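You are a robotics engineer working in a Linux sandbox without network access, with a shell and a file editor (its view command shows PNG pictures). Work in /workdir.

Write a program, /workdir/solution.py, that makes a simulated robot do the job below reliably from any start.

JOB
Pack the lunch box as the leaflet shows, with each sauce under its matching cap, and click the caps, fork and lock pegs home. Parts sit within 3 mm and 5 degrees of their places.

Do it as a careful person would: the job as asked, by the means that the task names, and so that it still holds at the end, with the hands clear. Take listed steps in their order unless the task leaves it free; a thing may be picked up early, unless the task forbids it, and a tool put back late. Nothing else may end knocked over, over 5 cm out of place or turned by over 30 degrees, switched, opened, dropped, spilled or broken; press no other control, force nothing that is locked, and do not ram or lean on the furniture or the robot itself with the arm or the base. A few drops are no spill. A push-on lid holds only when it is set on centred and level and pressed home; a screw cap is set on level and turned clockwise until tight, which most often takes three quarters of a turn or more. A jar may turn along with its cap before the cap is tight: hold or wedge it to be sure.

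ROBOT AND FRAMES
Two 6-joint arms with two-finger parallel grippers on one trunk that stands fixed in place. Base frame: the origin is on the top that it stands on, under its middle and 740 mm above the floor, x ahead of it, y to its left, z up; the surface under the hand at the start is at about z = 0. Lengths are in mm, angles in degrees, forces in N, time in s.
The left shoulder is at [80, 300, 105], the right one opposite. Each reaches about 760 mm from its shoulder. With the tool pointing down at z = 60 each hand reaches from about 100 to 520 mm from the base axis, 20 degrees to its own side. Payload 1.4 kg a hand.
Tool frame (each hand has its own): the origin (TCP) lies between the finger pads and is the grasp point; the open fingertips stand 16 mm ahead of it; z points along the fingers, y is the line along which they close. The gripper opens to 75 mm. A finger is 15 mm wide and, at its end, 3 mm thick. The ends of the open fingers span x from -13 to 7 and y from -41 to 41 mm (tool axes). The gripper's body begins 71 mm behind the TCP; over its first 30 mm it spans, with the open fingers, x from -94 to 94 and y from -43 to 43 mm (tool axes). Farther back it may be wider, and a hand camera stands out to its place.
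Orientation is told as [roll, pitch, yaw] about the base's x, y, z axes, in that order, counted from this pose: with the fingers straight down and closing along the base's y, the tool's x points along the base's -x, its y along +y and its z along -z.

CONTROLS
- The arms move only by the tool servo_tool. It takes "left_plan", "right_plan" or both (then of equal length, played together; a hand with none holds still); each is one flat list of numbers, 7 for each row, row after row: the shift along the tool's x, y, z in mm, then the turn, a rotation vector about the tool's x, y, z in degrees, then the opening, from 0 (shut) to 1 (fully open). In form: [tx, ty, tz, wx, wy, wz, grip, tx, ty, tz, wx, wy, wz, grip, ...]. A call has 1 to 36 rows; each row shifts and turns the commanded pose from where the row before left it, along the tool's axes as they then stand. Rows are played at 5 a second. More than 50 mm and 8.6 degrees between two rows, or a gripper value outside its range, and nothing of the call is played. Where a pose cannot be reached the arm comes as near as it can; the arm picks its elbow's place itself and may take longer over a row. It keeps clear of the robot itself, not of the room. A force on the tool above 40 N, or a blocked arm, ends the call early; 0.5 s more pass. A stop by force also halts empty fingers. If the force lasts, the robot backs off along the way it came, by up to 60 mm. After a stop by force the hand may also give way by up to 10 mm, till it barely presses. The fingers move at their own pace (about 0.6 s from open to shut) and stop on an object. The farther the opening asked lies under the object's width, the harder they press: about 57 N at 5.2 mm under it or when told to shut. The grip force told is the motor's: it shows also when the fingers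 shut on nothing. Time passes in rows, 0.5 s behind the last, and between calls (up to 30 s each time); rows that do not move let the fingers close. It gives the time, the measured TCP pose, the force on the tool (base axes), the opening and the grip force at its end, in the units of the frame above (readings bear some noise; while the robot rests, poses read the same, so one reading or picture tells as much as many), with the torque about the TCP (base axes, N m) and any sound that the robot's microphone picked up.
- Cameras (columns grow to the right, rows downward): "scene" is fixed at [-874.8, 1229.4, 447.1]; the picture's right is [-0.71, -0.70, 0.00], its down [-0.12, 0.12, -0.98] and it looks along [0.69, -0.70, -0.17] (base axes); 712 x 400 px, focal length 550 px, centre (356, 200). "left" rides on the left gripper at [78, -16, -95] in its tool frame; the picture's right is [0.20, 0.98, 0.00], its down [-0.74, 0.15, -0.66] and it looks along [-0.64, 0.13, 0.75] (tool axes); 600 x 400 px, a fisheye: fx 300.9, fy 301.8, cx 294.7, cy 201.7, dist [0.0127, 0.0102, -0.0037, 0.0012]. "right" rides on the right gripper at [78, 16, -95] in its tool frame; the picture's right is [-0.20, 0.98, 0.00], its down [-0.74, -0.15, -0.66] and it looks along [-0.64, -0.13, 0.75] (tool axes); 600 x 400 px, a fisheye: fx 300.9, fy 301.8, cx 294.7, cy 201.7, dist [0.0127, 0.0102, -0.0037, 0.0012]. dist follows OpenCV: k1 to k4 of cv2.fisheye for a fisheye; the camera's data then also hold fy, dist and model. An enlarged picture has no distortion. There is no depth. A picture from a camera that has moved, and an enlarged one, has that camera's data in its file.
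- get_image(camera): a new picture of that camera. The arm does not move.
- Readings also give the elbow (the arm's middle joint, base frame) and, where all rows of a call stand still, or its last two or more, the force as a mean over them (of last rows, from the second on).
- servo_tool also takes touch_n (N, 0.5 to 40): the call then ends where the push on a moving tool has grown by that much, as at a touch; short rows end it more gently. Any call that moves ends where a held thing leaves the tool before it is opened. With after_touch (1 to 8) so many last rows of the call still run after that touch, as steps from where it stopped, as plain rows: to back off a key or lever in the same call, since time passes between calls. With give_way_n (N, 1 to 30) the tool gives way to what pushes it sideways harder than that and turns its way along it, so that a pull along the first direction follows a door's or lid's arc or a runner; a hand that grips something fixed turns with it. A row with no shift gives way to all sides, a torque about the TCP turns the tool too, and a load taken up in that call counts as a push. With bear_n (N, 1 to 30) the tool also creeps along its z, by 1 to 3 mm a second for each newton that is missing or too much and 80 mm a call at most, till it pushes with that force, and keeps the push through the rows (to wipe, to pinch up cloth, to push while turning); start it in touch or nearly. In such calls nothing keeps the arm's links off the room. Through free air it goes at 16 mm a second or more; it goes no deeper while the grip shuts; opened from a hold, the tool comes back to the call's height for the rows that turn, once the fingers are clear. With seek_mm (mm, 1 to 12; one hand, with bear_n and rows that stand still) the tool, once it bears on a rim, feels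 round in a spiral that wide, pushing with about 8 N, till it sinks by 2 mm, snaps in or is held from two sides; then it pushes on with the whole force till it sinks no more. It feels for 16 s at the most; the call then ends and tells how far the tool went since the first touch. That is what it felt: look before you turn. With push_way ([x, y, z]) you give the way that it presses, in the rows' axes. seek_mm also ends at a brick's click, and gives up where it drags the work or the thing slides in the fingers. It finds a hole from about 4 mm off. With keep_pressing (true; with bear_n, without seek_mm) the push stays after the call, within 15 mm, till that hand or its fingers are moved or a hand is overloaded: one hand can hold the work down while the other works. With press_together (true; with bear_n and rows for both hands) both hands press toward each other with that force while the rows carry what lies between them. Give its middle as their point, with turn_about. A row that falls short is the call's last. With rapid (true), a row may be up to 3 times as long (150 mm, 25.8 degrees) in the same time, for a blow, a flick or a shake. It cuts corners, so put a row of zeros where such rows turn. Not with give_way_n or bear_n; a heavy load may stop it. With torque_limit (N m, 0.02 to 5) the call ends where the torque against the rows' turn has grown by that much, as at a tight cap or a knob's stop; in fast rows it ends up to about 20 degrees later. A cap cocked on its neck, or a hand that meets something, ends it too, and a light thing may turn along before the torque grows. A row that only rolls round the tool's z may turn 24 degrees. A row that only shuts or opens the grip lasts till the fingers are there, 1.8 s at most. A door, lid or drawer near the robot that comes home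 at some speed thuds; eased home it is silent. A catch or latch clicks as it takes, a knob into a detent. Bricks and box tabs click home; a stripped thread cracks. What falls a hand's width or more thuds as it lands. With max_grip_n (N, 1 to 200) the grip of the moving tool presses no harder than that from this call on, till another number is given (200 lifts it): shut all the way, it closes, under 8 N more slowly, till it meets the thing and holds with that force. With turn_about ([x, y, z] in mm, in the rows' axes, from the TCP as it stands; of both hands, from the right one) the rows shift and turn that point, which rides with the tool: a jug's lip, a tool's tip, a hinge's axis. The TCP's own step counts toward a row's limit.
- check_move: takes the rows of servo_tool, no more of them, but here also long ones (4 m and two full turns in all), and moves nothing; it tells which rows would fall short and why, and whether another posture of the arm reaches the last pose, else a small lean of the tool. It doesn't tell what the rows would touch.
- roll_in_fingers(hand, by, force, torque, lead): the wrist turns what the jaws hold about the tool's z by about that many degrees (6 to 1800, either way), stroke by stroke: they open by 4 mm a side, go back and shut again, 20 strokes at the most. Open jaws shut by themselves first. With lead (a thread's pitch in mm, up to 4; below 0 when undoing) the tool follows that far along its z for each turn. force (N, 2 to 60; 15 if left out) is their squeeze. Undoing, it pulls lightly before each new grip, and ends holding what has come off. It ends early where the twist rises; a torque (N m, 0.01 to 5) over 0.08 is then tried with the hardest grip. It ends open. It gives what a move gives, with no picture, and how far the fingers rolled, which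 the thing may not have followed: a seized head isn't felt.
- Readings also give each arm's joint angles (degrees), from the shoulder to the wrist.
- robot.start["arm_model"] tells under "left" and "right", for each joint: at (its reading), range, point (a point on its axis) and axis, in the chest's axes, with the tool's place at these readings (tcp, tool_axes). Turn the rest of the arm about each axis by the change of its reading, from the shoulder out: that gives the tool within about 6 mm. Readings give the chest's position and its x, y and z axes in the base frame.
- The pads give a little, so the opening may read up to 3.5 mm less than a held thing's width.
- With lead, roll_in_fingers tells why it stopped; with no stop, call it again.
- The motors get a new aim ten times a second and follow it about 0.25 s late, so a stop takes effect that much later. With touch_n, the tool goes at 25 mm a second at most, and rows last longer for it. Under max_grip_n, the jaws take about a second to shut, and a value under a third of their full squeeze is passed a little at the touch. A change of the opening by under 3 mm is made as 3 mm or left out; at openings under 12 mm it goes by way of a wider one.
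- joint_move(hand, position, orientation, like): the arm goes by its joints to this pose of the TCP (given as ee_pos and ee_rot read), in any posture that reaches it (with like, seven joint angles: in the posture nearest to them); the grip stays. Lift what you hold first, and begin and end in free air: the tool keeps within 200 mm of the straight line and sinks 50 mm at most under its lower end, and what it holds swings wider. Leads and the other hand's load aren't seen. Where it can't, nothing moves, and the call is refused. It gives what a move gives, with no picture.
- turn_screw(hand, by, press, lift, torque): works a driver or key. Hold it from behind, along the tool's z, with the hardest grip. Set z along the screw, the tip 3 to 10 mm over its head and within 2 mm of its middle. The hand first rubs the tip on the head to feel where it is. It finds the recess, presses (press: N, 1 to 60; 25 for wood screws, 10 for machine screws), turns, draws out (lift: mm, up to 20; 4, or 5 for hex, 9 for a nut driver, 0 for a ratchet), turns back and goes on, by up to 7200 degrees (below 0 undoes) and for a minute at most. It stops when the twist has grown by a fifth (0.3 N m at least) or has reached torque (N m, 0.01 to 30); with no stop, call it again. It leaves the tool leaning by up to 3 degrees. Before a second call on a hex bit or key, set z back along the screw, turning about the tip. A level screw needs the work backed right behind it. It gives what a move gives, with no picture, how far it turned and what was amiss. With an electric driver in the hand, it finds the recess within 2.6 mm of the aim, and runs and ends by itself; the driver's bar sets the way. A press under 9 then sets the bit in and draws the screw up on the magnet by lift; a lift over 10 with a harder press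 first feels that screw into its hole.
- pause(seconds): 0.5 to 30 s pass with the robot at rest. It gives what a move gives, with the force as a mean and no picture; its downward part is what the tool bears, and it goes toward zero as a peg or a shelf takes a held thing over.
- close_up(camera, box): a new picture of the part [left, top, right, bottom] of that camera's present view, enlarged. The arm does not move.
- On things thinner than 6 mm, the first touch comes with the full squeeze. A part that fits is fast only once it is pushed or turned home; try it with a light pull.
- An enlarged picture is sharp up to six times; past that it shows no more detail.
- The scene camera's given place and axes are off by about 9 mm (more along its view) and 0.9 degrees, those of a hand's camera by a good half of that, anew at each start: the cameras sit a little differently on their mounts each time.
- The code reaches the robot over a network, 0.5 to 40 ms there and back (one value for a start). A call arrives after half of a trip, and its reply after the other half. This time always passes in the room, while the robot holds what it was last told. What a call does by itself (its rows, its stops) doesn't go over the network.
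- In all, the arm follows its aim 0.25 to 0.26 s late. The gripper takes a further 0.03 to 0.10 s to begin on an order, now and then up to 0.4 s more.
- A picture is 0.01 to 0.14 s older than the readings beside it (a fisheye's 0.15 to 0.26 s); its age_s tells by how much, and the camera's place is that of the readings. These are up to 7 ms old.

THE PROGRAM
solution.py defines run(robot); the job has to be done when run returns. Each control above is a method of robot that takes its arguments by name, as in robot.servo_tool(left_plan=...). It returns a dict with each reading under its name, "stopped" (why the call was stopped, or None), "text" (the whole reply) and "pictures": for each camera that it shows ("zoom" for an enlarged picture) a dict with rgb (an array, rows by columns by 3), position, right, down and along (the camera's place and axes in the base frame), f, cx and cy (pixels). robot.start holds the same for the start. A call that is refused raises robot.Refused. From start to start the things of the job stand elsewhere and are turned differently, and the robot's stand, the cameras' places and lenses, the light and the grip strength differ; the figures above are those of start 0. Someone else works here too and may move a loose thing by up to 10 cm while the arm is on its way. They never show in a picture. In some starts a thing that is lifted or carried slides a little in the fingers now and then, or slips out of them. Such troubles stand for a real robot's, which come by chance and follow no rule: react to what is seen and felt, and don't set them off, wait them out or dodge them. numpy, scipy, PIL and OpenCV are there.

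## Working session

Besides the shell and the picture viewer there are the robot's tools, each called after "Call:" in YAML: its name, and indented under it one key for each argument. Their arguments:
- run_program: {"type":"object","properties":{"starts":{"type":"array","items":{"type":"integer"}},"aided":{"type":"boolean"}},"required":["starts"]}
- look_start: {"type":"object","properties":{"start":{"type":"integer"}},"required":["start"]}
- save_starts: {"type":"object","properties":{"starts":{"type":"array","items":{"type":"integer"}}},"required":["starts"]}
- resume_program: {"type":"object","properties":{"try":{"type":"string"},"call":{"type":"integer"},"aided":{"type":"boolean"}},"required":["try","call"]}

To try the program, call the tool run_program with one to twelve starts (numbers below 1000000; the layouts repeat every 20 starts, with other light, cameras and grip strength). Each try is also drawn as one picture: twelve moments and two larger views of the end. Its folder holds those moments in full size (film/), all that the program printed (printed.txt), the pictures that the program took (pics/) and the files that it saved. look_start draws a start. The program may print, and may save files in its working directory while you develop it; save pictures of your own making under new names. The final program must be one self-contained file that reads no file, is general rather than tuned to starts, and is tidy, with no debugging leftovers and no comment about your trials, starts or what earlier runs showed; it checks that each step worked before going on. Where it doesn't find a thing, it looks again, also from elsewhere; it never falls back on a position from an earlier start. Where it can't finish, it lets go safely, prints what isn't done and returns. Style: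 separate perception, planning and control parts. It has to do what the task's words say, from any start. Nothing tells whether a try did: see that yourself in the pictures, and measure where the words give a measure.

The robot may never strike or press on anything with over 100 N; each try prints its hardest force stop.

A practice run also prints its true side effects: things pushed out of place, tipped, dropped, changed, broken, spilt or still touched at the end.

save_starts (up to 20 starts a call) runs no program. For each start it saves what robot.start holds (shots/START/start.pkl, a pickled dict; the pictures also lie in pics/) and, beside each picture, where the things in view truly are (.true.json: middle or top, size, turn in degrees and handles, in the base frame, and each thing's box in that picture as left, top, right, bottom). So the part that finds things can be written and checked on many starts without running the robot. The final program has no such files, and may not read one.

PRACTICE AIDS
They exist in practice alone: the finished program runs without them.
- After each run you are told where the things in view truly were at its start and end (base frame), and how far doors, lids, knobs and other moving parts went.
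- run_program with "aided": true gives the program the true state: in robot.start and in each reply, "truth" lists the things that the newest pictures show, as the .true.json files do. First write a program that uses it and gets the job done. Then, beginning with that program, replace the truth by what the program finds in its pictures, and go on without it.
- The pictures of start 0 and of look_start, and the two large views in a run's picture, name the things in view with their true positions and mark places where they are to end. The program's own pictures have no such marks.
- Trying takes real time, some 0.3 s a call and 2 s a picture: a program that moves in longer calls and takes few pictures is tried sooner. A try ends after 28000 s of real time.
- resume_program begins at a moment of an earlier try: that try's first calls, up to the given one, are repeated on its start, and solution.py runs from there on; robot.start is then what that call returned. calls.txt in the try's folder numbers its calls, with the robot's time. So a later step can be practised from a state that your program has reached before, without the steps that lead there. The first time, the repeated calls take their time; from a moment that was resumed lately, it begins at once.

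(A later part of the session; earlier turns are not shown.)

Call:
run_program:
  starts: [14,15,16]
  aided: true

```text
start 14: the program ran to its end; ended at 1186 s after 768 calls; force stops 0; side effects: none; picture: runs/037_start14/film.png
truly, at the start (base frame, mm): lunch box middle [281.0, 25.0, 33.0], turned 157.0 degrees; ice pack middle [417.0, 387.0, 12.0], turned -90.0 degrees; rolled lettuce wrap middle [347.0, 387.0, 20.0], turned -90.0 degrees; long divider middle [287.0, 375.0, 31.0], turned -90.0 degrees; short divider middle [287.0, 240.0, 30.0], turned -90.0 degrees; ketchup pot middle [232.0, 370.0, 26.0], turned -90.0 degrees; mustard pot middle [232.0, 300.0, 26.0], turned -90.0 degrees; mayo pot middle [232.0, 440.0, 27.0], turned -90.0 degrees; mini shaker middle [230.0, 230.0, 29.0], turned -90.0 degrees; lunch box lid middle [342.0, -238.0, 20.0], turned -92.0 degrees; red pot cap middle [276.0, -381.0, 10.0], turned -92.0 degrees; yellow pot cap middle [412.0, -386.0, 10.0], turned -92.0 degrees; white pot cap middle [344.0, -383.0, 10.0], turned -92.0 degrees; lunch fork middle [218.0, -225.0, 17.0], turned -92.0 degrees; lock peg middle [417.0, 240.0, 19.0], turned -90.0 degrees; lock peg middle [352.0, 240.0, 19.0], turned -90.0 degrees
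truly, at the end (base frame, mm): lunch box middle [226.0, 2.0, 33.0], turned 150.0 degrees; lunch box lid middle [226.0, 2.0, 76.0], turned 150.0 degrees; lunch fork middle [240.0, 42.0, 81.0], turned 150.0 degrees; lock peg middle [270.0, 77.0, 71.0], turned 29.0 degrees; lock peg middle [181.0, -74.0, 71.0], turned -60.0 degrees; second lunch tray middle [321.0, -275.0, 7.0], turned -92.0 degrees; first lunch tray middle [325.0, 335.0, 9.0], turned -90.0 degrees; green napkin middle [271.0, 607.0, 17.0], its own corners [[352.0, 669.0, 1.0], [296.0, 568.0, 1.0], [279.0, 461.0, 0.0], [160.0, 689.0, 1.0]], 40% lying open; lunch box leaflet middle [573.0, 101.0, 133.0], turned -88.0 degrees
missing [] box [269.0 22.9] 158@40
@65 Trying again: the fingers did not get round the ice pack
found ice pack@72 [402 385 12] 0 true [417 387 12] 0
@106 Trying again: the ice pack does not go in
@213 Trying again: the long divider does not go in
The lunch box is packed.

start 15: the program ran to its end; ended at 1044 s after 645 calls; force stops 0; side effects: none; picture: runs/037_start15/film.png
truly, at the start (base frame, mm): lunch box middle [318.0, 39.0, 33.0], turned -73.0 degrees; ice pack middle [417.0, 387.0, 12.0], turned -90.0 degrees; rolled lettuce wrap middle [347.0, 387.0, 20.0], turned -90.0 degrees; long divider middle [287.0, 375.0, 31.0], turned -90.0 degrees; short divider middle [287.0, 240.0, 30.0], turned -90.0 degrees; ketchup pot middle [232.0, 370.0, 26.0], turned -90.0 degrees; mustard pot middle [232.0, 300.0, 26.0], turned -90.0 degrees; mayo pot middle [232.0, 440.0, 27.0], turned -90.0 degrees; mini shaker middle [230.0, 230.0, 29.0], turned -90.0 degrees; lunch box lid middle [345.0, -212.0, 20.0], turned -91.0 degrees; red pot cap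 middle [281.0, -355.0, 10.0], turned -91.0 degrees; yellow pot cap middle [417.0, -359.0, 10.0], turned -91.0 degrees; white pot cap middle [349.0, -357.0, 10.0], turned -91.0 degrees; lunch fork middle [221.0, -200.0, 17.0], turned -91.0 degrees; lock peg middle [417.0, 240.0, 19.0], turned -90.0 degrees; lock peg middle [352.0, 240.0, 19.0], turned -90.0 degrees
truly, at the end (base frame, mm): lunch box middle [226.0, 15.0, 33.0], turned 179.0 degrees; lunch box lid middle [226.0, 15.0, 76.0], turned 179.0 degrees; lunch fork middle [219.0, 57.0, 81.0], turned 179.0 degrees; lock peg middle [227.0, 103.0, 71.0], turned -77.0 degrees; lock peg middle [224.0, -73.0, 71.0], turned -60.0 degrees; first lunch tray middle [325.0, 335.0, 9.0], turned -90.0 degrees; second lunch tray middle [324.0, -249.0, 7.0], turned -91.0 degrees; green napkin middle [271.0, 607.0, 17.0], its own corners [[352.0, 669.0, 1.0], [296.0, 568.0, 1.0], [279.0, 461.0, 0.0], [160.0, 689.0, 1.0]], 40% lying open
missing [] box [324.4 47.9] -73@38
The lunch box is packed.

start 16: the program ran to its end; ended at 1215 s after 771 calls; force stops 0; side effects: none; picture: runs/037_start16/film.png
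truly, at the start (base frame, mm): lunch box middle [271.0, 33.0, 33.0], turned 165.0 degrees; ice pack middle [410.0, 384.0, 12.0], turned -88.0 degrees; rolled lettuce wrap middle [341.0, 380.0, 20.0], turned -88.0 degrees; long divider middle [281.0, 366.0, 30.0], turned -88.0 degrees; short divider middle [287.0, 231.0, 30.0], turned -88.0 degrees; ketchup pot middle [226.0, 359.0, 26.0], turned -88.0 degrees; mustard pot middle [229.0, 289.0, 26.0], turned -88.0 degrees; mayo pot middle [223.0, 428.0, 27.0], turned -88.0 degrees; mini shaker middle [230.0, 219.0, 29.0], turned -88.0 degrees; lunch box lid middle [339.0, -239.0, 20.0], turned -100.0 degrees; red pot cap middle [253.0, -371.0, 10.0], turned -100.0 degrees; yellow pot cap middle [387.0, -395.0, 10.0], turned -100.0 degrees; white pot cap middle [320.0, -383.0, 10.0], turned -100.0 degrees; lunch fork middle [218.0, -208.0, 17.0], turned -100.0 degrees; lock peg middle [417.0, 237.0, 19.0], turned -88.0 degrees; lock peg middle [352.0, 234.0, 19.0], turned -88.0 degrees
truly, at the end (base frame, mm): lunch box middle [205.0, 0.0, 33.0], turned -150.0 degrees; lunch box lid middle [205.0, 0.0, 76.0], turned -150.0 degrees; lunch fork middle [177.0, 33.0, 81.0], turned -150.0 degrees; lock peg middle [249.0, -76.0, 71.0], turned -56.0 degrees; lock peg middle [161.0, 76.0, 71.0], turned 138.0 degrees; first lunch tray middle [321.0, 328.0, 9.0], turned -88.0 degrees; second lunch tray middle [312.0, -273.0, 7.0], turned -100.0 degrees; green napkin middle [271.0, 607.0, 17.0], its own corners [[352.0, 669.0, 1.0], [296.0, 568.0, 1.0], [278.0, 461.0, 0.0], [160.0, 689.0, 1.0]], 40% lying open; lunch box leaflet middle [586.0, 70.0, 133.0], turned -92.0 degrees
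missing [] box [275.9 32.2] 165@40
The lunch box is packed.
```

```bash
cd /workdir && python3 dev/sc.py 037
```

```text
037_start14 ice(0,0,0|0,0) wrap(-2,1,0|0,0) long(0,1,0|0,0) short(0,-1,0|0,0) ketchup(0,1,0|0,0) mustard(0,0,0|0,0) mayo(-1,0,0|0,0) shaker(0,0,0|0,0) lid(0,0,0|0,0) redC(0,1,0|0,0) yellowC(0,0,0|0,0) whiteC(-1,0,0|0,0) fork(0,0,0|0,0) peg+(1,0,0|0,1) peg-(-1,1,0|0,1)
037_start15 ice(0,0,0|1,0) wrap(0,1,0|0,0) long(-1,0,0|0,0) short(1,0,0|0,0) ketchup(1,1,0|0,0) mustard(0,1,0|0,0) mayo(1,0,0|0,0) shaker(1,1,0|0,0) lid(0,0,0|0,0) redC(1,1,1|0,0) yellowC(0,1,1|0,0) whiteC(1,0,0|0,0) fork(0,0,0|0,0) peg+(0,0,0|0,1) peg-(1,0,0|0,1)
037_start16 ice(0,1,0|0,0) wrap(-1,1,0|0,0) long(-1,0,0|0,0) short(0,0,0|1,0) ketchup(-1,-1,0|0,0) mustard(0,-1,0|0,0) mayo(0,0,0|0,0) shaker(0,1,0|0,0) lid(0,0,0|0,0) redC(-1,-1,0|0,0) yellowC(0,-1,0|0,0) whiteC(0,0,0|0,0) fork(0,-1,0|0,0) peg+(0,0,0|0,1) peg-(0,0,0|0,1)
```

Call:
run_program:
  starts: [17,18,19]
  aided: true

```text
start 17: the program ran to its end; ended at 1095 s after 687 calls; force stops 0; side effects: none; picture: runs/038_start17/film.png
truly, at the start (base frame, mm): lunch box middle [258.0, -79.0, 33.0], turned 90.0 degrees; ice pack middle [417.0, 287.0, 12.0], turned -90.0 degrees; rolled lettuce wrap middle [347.0, 287.0, 20.0], turned -90.0 degrees; long divider middle [287.0, 275.0, 31.0], turned -90.0 degrees; short divider middle [287.0, 140.0, 30.0], turned -90.0 degrees; ketchup pot middle [232.0, 270.0, 26.0], turned -90.0 degrees; mustard pot middle [232.0, 200.0, 26.0], turned -90.0 degrees; mayo pot middle [232.0, 340.0, 27.0], turned -90.0 degrees; mini shaker middle [230.0, 130.0, 29.0], turned -90.0 degrees; lunch box lid middle [359.0, -326.0, 20.0], turned -86.0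 degrees; red pot cap middle [309.0, -475.0, 10.0], turned -86.0 degrees; yellow pot cap middle [445.0, -465.0, 10.0], turned -86.0 degrees; white pot cap middle [377.0, -470.0, 10.0], turned -86.0 degrees; lunch fork middle [235.0, -326.0, 17.0], turned -86.0 degrees; lock peg middle [417.0, 140.0, 19.0], turned -90.0 degrees; lock peg middle [352.0, 140.0, 19.0], turned -90.0 degrees
truly, at the end (base frame, mm): lunch box middle [216.0, -77.0, 33.0], turned 134.0 degrees; lunch box lid middle [216.0, -76.0, 76.0], turned 134.0 degrees; lunch fork middle [241.0, -42.0, 81.0], turned 134.0 degrees; lock peg middle [280.0, -15.0, 71.0], turned -107.0 degrees; lock peg middle [153.0, -138.0, 71.0], turned -136.0 degrees; first lunch tray middle [325.0, 235.0, 9.0], turned -90.0 degrees; second lunch tray middle [342.0, -365.0, 7.0], turned -86.0 degrees; green napkin middle [271.0, 508.0, 17.0], its own corners [[352.0, 569.0, 1.0], [296.0, 468.0, 1.0], [278.0, 361.0, 0.0], [160.0, 589.0, 1.0]], 40% lying open
missing [] box [254.4 -81.8] 90@42
The lunch box is packed.

start 18: the program ran to its end; ended at 1101 s after 656 calls; force stops 0; side effects: none; picture: runs/038_start18/film.png
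truly, at the start (base frame, mm): lunch box middle [325.0, 97.0, 33.0], turned 9.0 degrees; ice pack middle [417.0, 437.0, 12.0], turned -90.0 degrees; rolled lettuce wrap middle [347.0, 437.0, 20.0], turned -90.0 degrees; long divider middle [287.0, 425.0, 31.0], turned -90.0 degrees; short divider middle [287.0, 290.0, 30.0], turned -90.0 degrees; ketchup pot middle [232.0, 420.0, 26.0], turned -90.0 degrees; mustard pot middle [232.0, 350.0, 26.0], turned -90.0 degrees; mayo pot middle [232.0, 490.0, 27.0], turned -90.0 degrees; mini shaker middle [230.0, 280.0, 29.0], turned -90.0 degrees; lunch box lid middle [333.0, -169.0, 20.0], turned -74.0 degrees; red pot cap middle [315.0, -326.0, 10.0], turned -74.0 degrees; yellow pot cap middle [446.0, -288.0, 10.0], turned -74.0 degrees; white pot cap middle [380.0, -307.0, 10.0], turned -74.0 degrees; lunch fork middle [212.0, -195.0, 17.0], turned -74.0 degrees; lock peg middle [417.0, 290.0, 19.0], turned -90.0 degrees; lock peg middle [352.0, 290.0, 19.0], turned -90.0 degrees
truly, at the end (base frame, mm): lunch box middle [200.0, 23.0, 33.0], turned 105.0 degrees; lunch box lid middle [200.0, 23.0, 76.0], turned 105.0 degrees; lunch fork middle [239.0, 41.0, 81.0], turned 105.0 degrees; lock peg middle [285.0, 46.0, 71.0], turned -59.0 degrees; lock peg middle [115.0, 1.0, 71.0], turned 121.0 degrees; first lunch tray middle [325.0, 385.0, 10.0], turned -90.0 degrees; second lunch tray middle [325.0, -211.0, 7.0], turned -74.0 degrees; green napkin middle [271.0, 658.0, 17.0], its own corners [[352.0, 719.0, 1.0], [296.0, 618.0, 1.0], [279.0, 511.0, 0.0], [160.0, 739.0, 1.0]], 40% lying open; lunch box leaflet middle [607.0, 99.0, 133.0], turned -89.0 degrees
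missing ['lock peg'] box [333.5 95.6] 10@49
found lock peg@612 [425 289 19] 0 true [417 290 19] 0
The lunch box is packed.

start 19: the program ran to its end; ended at 453 s after 228 calls; force stops 0; side effects: none; picture: runs/038_start19/film.png
truly, at the start (base frame, mm): lunch box middle [282.0, -96.0, 33.0], turned -90.0 degrees; ice pack middle [362.0, 277.0, 12.0], turned -86.0 degrees; rolled lettuce wrap middle [292.0, 273.0, 20.0], turned -86.0 degrees; long divider middle [233.0, 257.0, 30.0], turned -86.0 degrees; short divider middle [241.0, 123.0, 30.0], turned -86.0 degrees; ketchup pot middle [178.0, 249.0, 26.0], turned -86.0 degrees; mustard pot middle [183.0, 179.0, 26.0], turned -86.0 degrees; mayo pot middle [174.0, 318.0, 26.0], turned -86.0 degrees; mini shaker middle [185.0, 109.0, 29.0], turned -86.0 degrees; lunch box lid middle [317.0, -327.0, 20.0], turned -94.0 degrees; red pot cap middle [246.0, -467.0, 10.0], turned -94.0 degrees; yellow pot cap middle [381.0, -477.0, 10.0], turned -94.0 degrees; white pot cap middle [313.0, -472.0, 10.0], turned -94.0 degrees; lunch fork middle [194.0, -309.0, 17.0], turned -94.0 degrees; lock peg middle [371.0, 131.0, 19.0], turned -86.0 degrees; lock peg middle [306.0, 127.0, 19.0], turned -86.0 degrees
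truly, at the end (base frame, mm): lunch box middle [208.0, -61.0, 33.0], turned 150.0 degrees; ice pack middle [187.0, -96.0, 12.0], turned -30.0 degrees; rolled lettuce wrap middle [187.0, -98.0, 36.0], turned -30.0 degrees; long divider middle [205.0, -65.0, 30.0], turned -30.0 degrees; short divider middle [178.0, -5.0, 30.0], turned -120.0 degrees; ketchup pot middle [178.0, 249.0, 26.0], turned -86.0 degrees; mustard pot middle [183.0, 179.0, 26.0], turned -86.0 degrees; mayo pot middle [174.0, 318.0, 27.0], turned -86.0 degrees; mini shaker middle [185.0, 109.0, 29.0], turned -86.0 degrees; lunch box lid middle [317.0, -327.0, 20.0], turned -94.0 degrees; red pot cap middle [246.0, -467.0, 10.0], turned -94.0 degrees; yellow pot cap middle [381.0, -477.0, 10.0], turned -94.0 degrees; white pot cap middle [313.0, -472.0, 10.0], turned -94.0 degrees; lunch fork middle [194.0, -309.0, 17.0], turned -94.0 degrees; lock peg middle [371.0, 131.0, 19.0], turned -86.0 degrees; lock peg middle [306.0, 127.0, 19.0], turned -86.0 degrees
missing [] box [281.1 -95.5] -90@50
Stopped: the ketchup pot lies where the fingers cannot take it. Not done: ketchup pot, mustard pot, mayo pot, red cap, yellow cap, white cap, shaker, lid, fork, lock peg, lock peg.
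```

```bash
cd /workdir && python3 dev/sc.py 038 && cat src/a_geometry.py src/b_models.py
```

```text
038_start17 ice(-1,-1,0|0,0) wrap(1,-1,0|0,0) long(0,-1,0|0,0) short(0,0,0|0,0) ketchup(-1,-1,0|0,0) mustard(1,0,0|0,0) mayo(-1,0,0|0,0) shaker(-1,-1,0|0,0) lid(1,-1,0|0,0) redC(-1,-1,0|0,0) yellowC(1,0,0|0,0) whiteC(-1,0,0|0,0) fork(0,0,0|0,0) peg+(0,0,0|0,0) peg-(0,-1,0|0,0)
038_start18 ice(0,-1,0|0,0) wrap(1,-1,0|0,0) long(-1,-1,0|0,0) short(0,-1,0|0,0) ketchup(-1,1,0|0,0) mustard(0,0,0|0,0) mayo(0,-1,0|0,0) shaker(0,-1,0|0,0) lid(0,0,0|0,0) redC(0,1,1|0,0) yellowC(0,0,0|0,0) whiteC(1,0,1|0,0) fork(0,0,0|0,0) peg+(1,0,0|0,0) peg-(0,0,0|0,0)
038_start19 ice(1,-1,0|0,0) wrap(0,1,0|0,0) long(1,0,0|0,0) short(1,1,0|0,0) !!ketchup(157,-217,0|0,0) !!mustard(118,-159,0|0,0) !!mayo(195,-275,1|0,0) !!shaker(30,-100,0|0,0) !!lid(-227,176,-56|116,0) !!redC(-168,369,-36|0,0) !!yellowC(-290,310,-36|0,0) !!whiteC(-228,339,-36|0,0) !!fork(-120,264,-64|116,0)
"""Packs the lunch box as its leaflet shows.

Lengths are in mm, angles in degrees and forces in N. A pose is a 4 x 4 matrix.
The file has five parts: geometry and models, perception, planning, control, and the job.
"""
import itertools
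from contextlib import suppress
from dataclasses import dataclass, replace
from functools import lru_cache

import cv2
import numpy as np
from scipy.linalg import block_diag
from scipy.spatial import ConvexHull
from scipy.spatial.transform import Rotation


class Trouble(Exception):
    """Something did not go as planned."""


class Stuck(Exception):
    """The job cannot go on."""


# ======================================================================================
# Geometry
# ======================================================================================


def turn(vector):
    """Rotation matrix of a rotation vector."""
    return cv2.Rodrigues(np.radians(np.asarray(vector, float)))[0]


def turn_of(matrix):
    """Rotation vector of a rotation matrix."""
    return np.degrees(Rotation.from_matrix(matrix).as_rotvec())


def pose(place=(0, 0, 0), axes=np.eye(3)):
    frame = np.eye(4)
    frame[:3, :3], frame[:3, 3] = axes, place
    return frame


def flat_pose(x, y, z, yaw=0.0):
    return pose((x, y, z), turn((0, 0, yaw)))


def pose_of(six):
    return pose(six[:3], turn(six[3:6]))


def six_of(frame):
    return np.r_[frame[:3, 3], turn_of(frame[:3, :3])]


def inverse(frame):
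    return pose(-frame[:3, :3].T @ frame[:3, 3], frame[:3, :3].T)


def carry(frame, points):
    return np.asarray(points, float) @ frame[:3, :3].T + frame[:3, 3]


def lifted(frames, height):
    return pose((0, 0, height)) @ frames


def adjoint(frame):
    """Takes a small shift and turn, given in the axes of frame, to the axes that frame is given in."""
    axes = frame[:3, :3]
    return np.block([[axes, np.radians(np.cross(frame[:3, 3], axes.T).T)], [np.zeros((3, 3)), axes]])


def yaw_of(frame):
    return np.degrees(np.arctan2(frame[1, 0], frame[0, 0]))


def tilt_of(frame):
    return np.degrees(np.arccos(np.clip(frame[2, 2], -1, 1)))


def wrap(angle, period=360.0):
    return (angle + period / 2) % period - period / 2


def apart(one, other, distance, angle):
    """Whether two poses differ by more than this distance or this angle."""
    change = six_of(inverse(one) @ other)
    return np.linalg.norm(change[:3]) > distance or np.linalg.norm(change[3:]) > angle


def ramp(value, low, high):
    return np.clip((value - low) / (high - low), 0, 1)


def grid(middle, radius, step):
    """Places (x, y) within radius of middle."""
    places = np.mgrid[-radius:radius:step, -radius:radius:step].reshape(2, -1).T
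    return places[np.linalg.norm(places, axis=1) < radius] + middle[:2]


def extent(points, frames):
    """The height of the lowest and of the highest of these points, for each pose that carries them."""
    heights = frames[..., 2, :3] @ points.T + frames[..., 2, 3:]
    return heights.min(-1), heights.max(-1)


def outside(shape, frame, places):
    """How far each place (x, y) lies outside the rectangle that a shape takes up on the table."""
    axes = turn((0, 0, yaw_of(frame)))[:2, :2]
    corners, places = carry(frame, shape.corners)[:, :2] @ axes, places @ axes
    return np.linalg.norm(np.maximum(corners.min(0) - places, places - corners.max(0)).clip(0), axis=-1)


def slopes(function, count, step=0.01):
    """Derivatives of a vector function of count numbers, at zero."""
    middle = function(np.zeros(count))
    return np.array([(function(row) - middle) / step for row in np.eye(count) * step]).T


class Solid:
    """A convex body, the hull of the given corners. One without a colour only hides things."""

    def __init__(self, corners, colour=None, flat=False):
        self.corners, self.colour, self.flat = np.asarray(corners, float), colour, flat
        hull = ConvexHull(self.corners)
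        self.middle = self.corners[hull.vertices].mean(0)
        self.radius = np.linalg.norm(self.corners - self.middle, axis=1).max()
        self.faces = hull.equations
        self.planes = np.unique(hull.equations.round(5), axis=0)
        face, side = np.nonzero(np.arange(len(hull.simplices))[:, None] < hull.neighbors)
        self.between = np.c_[face, hull.neighbors[face, side]]
        self.edges = np.c_[hull.simplices[face, (side + 1) % 3], hull.simplices[face, (side + 2) % 3]]

    def moved(self, frame):
        return Solid(carry(frame, self.corners), self.colour, self.flat)

    def outline(self, eye, spacing):
        """Points on the outline seen from eye, spacing radians apart, and the outward way at each."""
        front = self.faces[:, :3] @ eye + self.faces[:, 3] > 0
        edges = self.edges[front[self.between[:, 0]] != front[self.between[:, 1]]]
        if not len(edges):
            return np.zeros((0, 3)), np.zeros((0, 3))
        a, b = self.corners[edges[:, 0]] - eye, self.corners[edges[:, 1]] - eye
        out = np.cross(a, b)
        span = np.linalg.norm(out, axis=1)
        out *= (-np.sign(out @ (self.middle - eye)) / (span + 1e-9))[:, None]
        span = np.arctan2(span, (a * b).sum(1))
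        ends = np.cumsum(span)
        at = np.arange(spacing / 2, ends[-1], spacing)
        edge = np.searchsorted(ends, at)
        share = ((ends[edge] - at) / span[edge])[:, None]
        return eye + a[edge] * share + b[edge] * (1 - share), out[edge]

    def entry(self, eye, points):
        """How far toward each point (1 at the point) a ray from eye enters; inf where it misses."""
        rays, centre = points - eye, self.middle - eye
        near_by = (rays @ centre) ** 2 >= (centre @ centre - self.radius ** 2) * (rays ** 2).sum(1)
        result = np.full(len(points), np.inf)
        if near_by.any():
            above = self.planes[:, :3] @ eye + self.planes[:, 3]
            rate = rays[near_by] @ self.planes[:, :3].T
            cross = -above / np.where(np.abs(rate) < 1e-9, 1e-9, rate)
            near = np.where(rate < 0, cross, 0).max(1).clip(0)
            far = np.where(rate >= 0, cross, np.inf).min(1)
            result[near_by] = np.where(near < far, near, np.inf)
        return result

    def distance(self, points):
        """How far each point lies outside the farthest face; below zero inside."""
        return (points @ self.planes[:, :3].T + self.planes[:, 3]).max(1)


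def level(ring, z):
    return np.c_[ring, np.full(len(ring), z)]


def rounded(x0, x1, y0, y1, radius):
    angles = np.linspace(0, np.pi / 2, 5)
    centres = [(x1 - radius, y1 - radius), (x0 + radius, y1 - radius),
               (x0 + radius, y0 + radius), (x1 - radius, y0 + radius)]
    return np.concatenate([centre + radius * np.c_[np.cos(angles + i * np.pi / 2), np.sin(angles + i * np.pi / 2)]
                           for i, centre in enumerate(centres)])


def block(x0, x1, y0, y1, z0, z1, colour=None, radius=0.0, bevel=0.0, flat=False):
    """An upright block with rounded corners and bevelled top and bottom edges."""
    (x0, x1), (y0, y1) = sorted((x0, x1)), sorted((y0, y1))
    rings = [level(rounded(x0 + cut, x1 - cut, y0 + cut, y1 - cut, max(radius - cut, 0)), z)
             for cut, z in ((bevel, z0), (0, z0 + bevel), (0, z1 - bevel), (bevel, z1))]
    return Solid(np.concatenate(rings), colour, flat)


def lathe(profile, colour=None, x=0.0, y=0.0, flat=False):
    """An upright round body from pairs of radius and height."""
    angles = np.arange(28) * 2 * np.pi / 28
    ring = np.c_[np.cos(angles), np.sin(angles)]
    return Solid(np.concatenate([level((x, y) + radius * ring, z) for radius, z in profile]), colour, flat)


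def disc(radius, z, colour, x=0.0, y=0.0):
    """A round patch on a level face."""
    return lathe([(radius, z - 0.05), (radius, z)], colour, x, y, flat=True)


# ======================================================================================
# Models: the arms
# ======================================================================================

SIDES = {"left": 1, "right": -1}
JOINT_RANGE = np.array([[-148, 173], [-88, 118], [2, 175], [-88, 88], [2, 178], [-118, 118]])
FLANGE = pose((166.3, 0, -44), [[0, 0, 1], [0, 1, 0], [-1, 0, 0]])
DOWN = pose(axes=np.diag([-1.0, 1.0, -1.0]))
FULL_OPENING = 75.0


def shoulder(side):
    return np.array([60.0, 300.0 * side, 105.0])


def chain(side, angles):
    """The tool's pose at these joint angles, and the frame and axis of each joint."""
    links = [(shoulder(side), (0, 0, -side), 0), ((20, 0, 0), (0, 1, 0), 0), ((0, 0, 264), (0, 1, 0), 90),
             ((245, 0, 60), (0, 1, 0), 0), ((74.05, 0, 0), (0, 0, side), 90), ((0, 0, 0), (-side, 0, 0), 0)]
    frame, joints = np.eye(4), []
    for (place, axis, zero), angle in zip(links, angles):
        frame = frame @ pose(place, turn(np.multiply(axis, angle - zero)))
        joints.append((frame, np.array(axis, float)))
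    return frame @ FLANGE, joints


def joints_for(side, tools):
    """Joint angles for one tool pose or an array of them; nan beyond the arm's length."""
    x, y, z = (tools[..., :3, i] for i in range(3))
    wrist = tools[..., :3, 3] - 166.3 * z - 44.0 * x - shoulder(side)
    azimuth = np.arctan2(wrist[..., 1], wrist[..., 0])
    left = np.stack([-np.sin(azimuth), np.cos(azimuth), 0 * azimuth], -1)
    pitch = np.arctan2(-z[..., 2], z[..., 0] * left[..., 1] - z[..., 1] * left[..., 0])
    out = np.hypot(wrist[..., 0], wrist[..., 1]) - 20 - 74.05 * np.cos(pitch)
    up = wrist[..., 2] + 74.05 * np.sin(pitch)
    span = np.hypot(out, up)
    cosine = (264 ** 2 + span ** 2 - 245 ** 2 - 60 ** 2) / (2 * 264 * span)
    upper = np.arctan2(out, up) - np.arccos(np.where(np.abs(cosine) < 1, cosine, np.nan))
    fore = np.arctan2(264 * np.cos(upper) - up, out - 264 * np.sin(upper)) + np.arctan2(60, 245)
    yaw = np.arcsin((z * left).sum(-1))
    roll = np.arctan2(-(x * left).sum(-1), (y * left).sum(-1))
    return np.degrees(np.stack([-side * azimuth, upper, np.pi / 2 + fore - upper, pitch - fore,
                                np.pi / 2 + side * yaw, side * roll], -1))


def camera_mount(side):
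    along, right = np.array([-0.643, 0.133 * side, 0.754]), np.array([0.2026 * side, 0.979, 0])
    along /= np.linalg.norm(along)
    down = np.cross(along, right) / np.linalg.norm(np.cross(along, right))
    return pose((77.9, -16.1 * side, -94.7), np.c_[np.cross(down, along), down, along])


@dataclass(eq=False)
class Shape:
    """The solids whose outlines show in a picture, and those that take up room if they are others."""
    looks: list
    bulk: list = None
    overlap: tuple = ()  # two of the looks that show only where they overlap
    mark: tuple = None  # a colour, and the height at which the middle shows that colour

    def __post_init__(self):
        self.bulk = self.bulk or [solid for solid in self.looks if not solid.flat]
        self.corners = np.concatenate([solid.corners for solid in self.bulk])
        self.radius = np.linalg.norm(self.corners[:, :2], axis=1).max()
        self.height = self.corners[:, 2].max()


# Cross-sections of a finger in the tool's axes: z, its two edges in x, and its thickness.
FINGER = [(16, -4, 4.4, 2.8), (15, -5.3, 5.4, 3), (5, -14.6, 5.4, 4.7), (-3, -21.6, 5.4, 6.2),
          (-10, -27.8, 5.4, 7.1), (-23, -39.6, 5.4, 12.2), (-43, -87.6, 5.4, 20.6), (-53, -93.6, 5.4, 24.7)]


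def finger_sections(opening):
    """The four corners of each cross-section of each finger."""
    sections = []
    for z, back, front, thickness in FINGER:
        inner = max(0, -0.066 * z)
        sections.append([(front, inner, z), (front, thickness, z), (back, inner, z),
                         (back, inner + 0.7 * (thickness - inner), z)])
    one = np.array(sections) + (0, opening / 2, 0)
    return np.array([one, one * (1, -1, 1)])


@lru_cache(maxsize=64)
def hand_shape(opening):
    fingers = [Solid(np.r_[a, b], "dark") for finger in finger_sections(opening) for a, b in zip(finger, finger[1:])]
    return Shape(fingers, fingers + [block(-130, 6.4, -90, 90, -120, -48), block(-80, 6.4, -40, 40, -260, -120)])


@lru_cache(maxsize=None)
def hand_points(opening):
    """Points along the edges of the fingers and of the gripper's underside, and under the camera and the wrist."""
    half = max(43, opening / 2 + 25)
    body = np.array([(6, -half, -60), (-92, -half, -47), (-92, half, -47), (6, half, -60)])
    edges = [edge for finger in finger_sections(opening) for a, b in zip(finger, finger[1:]) for edge in zip(a, b)]
    edges += zip(body, np.roll(body, 1, 0))
    edges = [np.linspace(a, b, int(np.linalg.norm(b - a) / 3) + 1, endpoint=False) for a, b in edges]
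    camera = [(x, y, z) for x, z in ((68, -101), (86, -87), (100, -104)) for y in np.linspace(-33, 33, 5)]
    wrist = [(x, y, -166) for x in (-85, 5) for y in (-35, 0, 35)]
    return np.concatenate(edges + [camera, wrist])


# ======================================================================================
# Models: the things. Each has its origin in the middle of its foot and its length along x.
# ======================================================================================

BOTH = (1, -1)
# How things may come to lie after a fall: turns about their x, then about their y.
ROLLS = [(0, pitch) for pitch in range(0, 181, 30)]
TOPPLES = [(roll, 0) for roll in (0, 30, 60, 84)] + [(60, 20), (60, -20), (84, 20), (84, -20)]
STAYS_FLAT = [(0, 0), (0, 22), (0, -22), (25, 0), (-25, 0)]


@dataclass(eq=False)
class Kind:
    """A sort of thing; turned by its period it is the same again, and a round one has none."""
    name: str
    shape: Shape
    period: float
    lies: list = None
    toppled: Shape = None  # how it looks from the side or from below
    in_hand: Shape = None  # how it looks in the fingers, if they squeeze or shade it
    holder: Shape = None  # what it stands in or lies on at first
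    vagueness: float = 1.0  # how loosely its outline follows the model
    rest: float = 0.0  # how far its holder raises it
    hollow: bool = False  # whether only a rim tells its underside from its top

    def shape_at(self, frame):
        return self.toppled if self.toppled and tilt_of(frame) > 40 else self.shape


def walls(x, y, thickness, z0, z1, colour):
    return ([block(s * x, s * (x - thickness), -y + 3, y - 3, z0, z1, colour) for s in BOTH]
            + [block(-x + 3, x - 3, s * y, s * (y - thickness), z0, z1, colour) for s in BOTH])


def tray_kind():
    rings = [level(rounded(-145 + cut, 145 - cut, -130 + cut, 130 - cut, 12 - cut), z)
             for cut, z in ((1.7, 0), (0, 11), (1, 12.3))]
    bulk = walls(144, 129, 3, 1, 13, "grey") + [block(-142, 142, -127, 127, 1, 4, "grey", 10)]
    return Kind("tray", Shape([Solid(np.concatenate(rings), "grey")], bulk), 180, vagueness=8)


def box_kind():
    rings = [level(rounded(-95 + cut, 95 - cut, -75 + cut, 75 - cut, 9.9 - cut), z)
             for cut, z in ((4.7, 0), (0, 4.7), (0, 65.3), (0.7, 66))]
    ears = [block(-14.9, 14.9, s * 73, s * 98.9, 56.3, 66, "teal") for s in BOTH]
    holes = [disc(4.5, 66, "hole", 0, s * 88) for s in BOTH]
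    ribs = [block(s * 86, s * 92, -1, 11, 4, 54, "teal") for s in BOTH] + [block(47, 59, -72, -66, 4, 54, "teal")]
    shell = walls(95, 75, 3, 4.7, 66, "teal") + [block(-91, 91, -71, 71, 0.7, 4, "teal", 6)]
    looks = [Solid(np.concatenate(rings), "teal")] + ears + holes
    return Kind("lunch box", Shape(looks, shell + ears + ribs, mark=("teal", 30)), 180)


def ice_pack_kind():
    lobe = block(29.7, 77.7, -23.5, 23.5, 0, 16, None, 6.4, 1.5).corners
    neck = [(x, s * (y - cut), z) for x, y in ((19.9, 14.5), (29.7, 23.5)) for s in BOTH
            for cut, z in ((1.5, 0), (0, 1.5), (0, 14.5), (1.5, 16))]
    lobes = [Solid(np.r_[lobe[lobe[:, 0] > 60], neck] * (s, 1, 1), "blue") for s in BOTH]
    shape = Shape(lobes + [block(-23, 23, -14.5, 14.5, 0, 16, "blue", 0, 1.5)], mark=("blue", 12))
    return Kind("ice pack", shape, 180, STAYS_FLAT)


def wrap_kind():
    def shape(width):
        ring = [(width / 2 * np.cos(angle), 16 * np.sin(angle)) for angle in np.arange(20) * np.pi / 10]
        pieces = [("red", [(-6, 1), (6, 1)])] + [("white", [(6 * s, 1), (36 * s, 1)]) for s in BOTH]
        pieces += [("green", [(36 * s, 0.97), (60 * s, 0.97), (67.7 * s, 0.78)]) for s in BOTH]
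        return Shape([Solid([(x, size * y, 16 + size * z) for x, size in profile for y, z in ring], colour)
                      for colour, profile in pieces], mark=("red", 28))
    return Kind("wrap", shape(37), 180, STAYS_FLAT[:2] + [(0, 45)], in_hand=shape(31), vagueness=4)


def divider_kind(name, length):
    plate, handle = (-length / 2, length / 2, -2.05, 2.05), (-14.7, 14.7, -5.8, 5.8)
    body = [block(*plate, 0, 50.7, "cream"), block(*handle, 36, 50.5, "cream")]
    tops = [block(*plate, 50.7, 50.75, "glare"), block(*handle, 50.5, 50.55, "glare")]
    face = [block(-14.7, 14.7, s * 5.8, s * 5.85, 36, 50.5, "rim", flat=True) for s in BOTH]
    close_by = Shape([body[0], block(-15, 15, -5.9, 5.9, 36, 50.6, "cream", 3, 1.5)])
    holder = Shape([block(s * (length / 2 - 26), s * (length / 2 - 4), -9, 9, 0, 12) for s in BOTH])
    return Kind(name, Shape(body + tops, mark=("cream", 45)), 180, TOPPLES,
                Shape(body + face, mark=("cream", 25)), close_by, holder)


def pot_kind(colour, sauce, through_wall):
    body = lathe([(16.3, 0), (18.1, 1.8), (17.9, 44)], "clear")
    if colour == "white":  # the wall does not change this colour
        shape = Shape([disc(17.1, 38.5, colour), disc(17.6, 44, "rim"), body], mark=(colour, 38.5))
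    else:
        shape = Shape([disc(17.1, 38.5, colour), disc(17.4, 44, colour), body], overlap=(0, 1), mark=(colour, 38.5))
    sauce_body = lathe([(17.6, 2), (17.6, 38.5)], through_wall)
    ends = [disc(17.9, 44, "rim"), disc(17.5, 1.5, "rim")]
    toppled = Shape([sauce_body] + ends, [sauce_body, body], mark=(through_wall, 22))
    return Kind(f"{sauce} pot", shape, 0, ROLLS[:5], toppled)


def cap_kind(colour):
    profile = [(20.45, 0), (20.45, 11), (19.5, 12)]
    looks = lathe(profile[colour == "white":], colour)  # in the shade, a white side is as grey as the tray
    whole = Shape([lathe(profile, colour)], mark=(colour, 6))
    shape = Shape([looks], [lathe(profile)], mark=(colour, 10))
    return Kind(f"{colour} cap", shape, 0, ROLLS[:4], toppled=whole, in_hand=whole, hollow=True)


def shaker_kind():
    body, top = [(10.45, 0), (10.45, 33.8)], [(10.45, 33.8), (10.45, 45.7), (7.8, 49)]
    looks = [lathe([(10.5, 12), (10.5, 34)], "pink"), lathe(top, "metal"), disc(8, 49, "metal")]
    bulk = [lathe(body, "pink"), lathe(top)]
    toppled = Shape(bulk[:1] + looks[1:], bulk, mark=("pink", 20))
    return Kind("shaker", Shape(looks, bulk, mark=("pink", 20)), 0, ROLLS[:5], toppled,
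                holder=Shape([lathe([(15, 0), (15, 12)])]), vagueness=2)


def lid_kind():
    ears = [block(-14.8, 14.8, s * 73, s * 98.9, 9.2, 10.8, "white") for s in BOTH]
    fittings = [block(-31.7, 31.7, -3.3, 11.1, 10.8, 31, "teal", 3, 2.5),
                block(-18, 18, -51.6, -32.5, 10.8, 19.2, "teal")]
    looks = [block(-95, 95, -75, 75, 9.2, 10.8, "white", 10, 0.6)] + ears + fittings
    holes = [disc(5, 10.8, "hole", 0, s * 88) for s in BOTH]
    shape = Shape(looks + holes, looks + [block(-91, 91, -71, 71, 0, 9.2, None, 7)], mark=("teal", 25))
    return Kind("lid", shape, 360, STAYS_FLAT)


def closed_box_kind():
    lid = [[solid.moved(LID_SEAT) for solid in solids] for solids in (LID.shape.looks, LID.shape.bulk)]
    body = [solid for solid in BOX.shape.looks if not solid.flat]
    return Kind("closed box", Shape(body + lid[0], body + lid[1], mark=("teal", 85)), 360)


def fork_kind():
    def plate(*corners):
        return Solid([(x, y, z) for x, y in corners for z in (3, 3.7)], "green")
    head = plate(*[(x, s * y) for x, y in ((21, 6.1), (32.2, 11.9), (44, 11.9)) for s in BOTH])
    tines = [plate((43, s * 11.9), (43, s * 5.9), (64, s * 10.2), (64, s * 8)) for s in BOTH]
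    middle = plate((43, 3), (43, -3), (64, 1), (64, -1))
    shape = Shape([block(-63.8, 21.5, -5.7, 5.7, 0, 10.8, "green", 1.3, 1.3), head, middle] + tines, mark=("green", 8))
    return Kind("fork", shape, 360, STAYS_FLAT, holder=Shape([block(-55, 25, -12, 12, -7, 0)]), rest=7)


def peg_kind():
    head = lathe([(7.85, 13.3), (8.85, 14.3), (8.85, 27.1), (6.4, 30)], "orange")
    whole = [head, lathe([(4.3, 0), (4.3, 13.3)], "orange")]
    return Kind("lock peg", Shape([head], whole, mark=("orange", 23)), 0, ROLLS, Shape(whole, mark=("orange", 21)),
                holder=Shape([lathe([(8, 0), (8, 13)])]))


POT_RINGS = [(-68, -36), (-22, -36), (24, -36)]
LID_SEAT = flat_pose(0, 0, 60)
TRAY, BOX, LID, ICE_PACK, WRAP = tray_kind(), box_kind(), lid_kind(), ice_pack_kind(), wrap_kind()
CLOSED_BOX, SHAKER, FORK, PEG = closed_box_kind(), shaker_kind(), fork_kind(), peg_kind()
LONG_DIVIDER, SHORT_DIVIDER = divider_kind("long divider", 182), divider_kind("short divider", 73)
DIVIDERS = (LONG_DIVIDER, SHORT_DIVIDER)
POTS = {"red": pot_kind("red", "ketchup", "mauve"), "yellow": pot_kind("yellow", "mustard", "tan"),
        "white": pot_kind("white", "mayo", "milky")}
CAPS = {colour: cap_kind(colour) for colour in POTS}
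```

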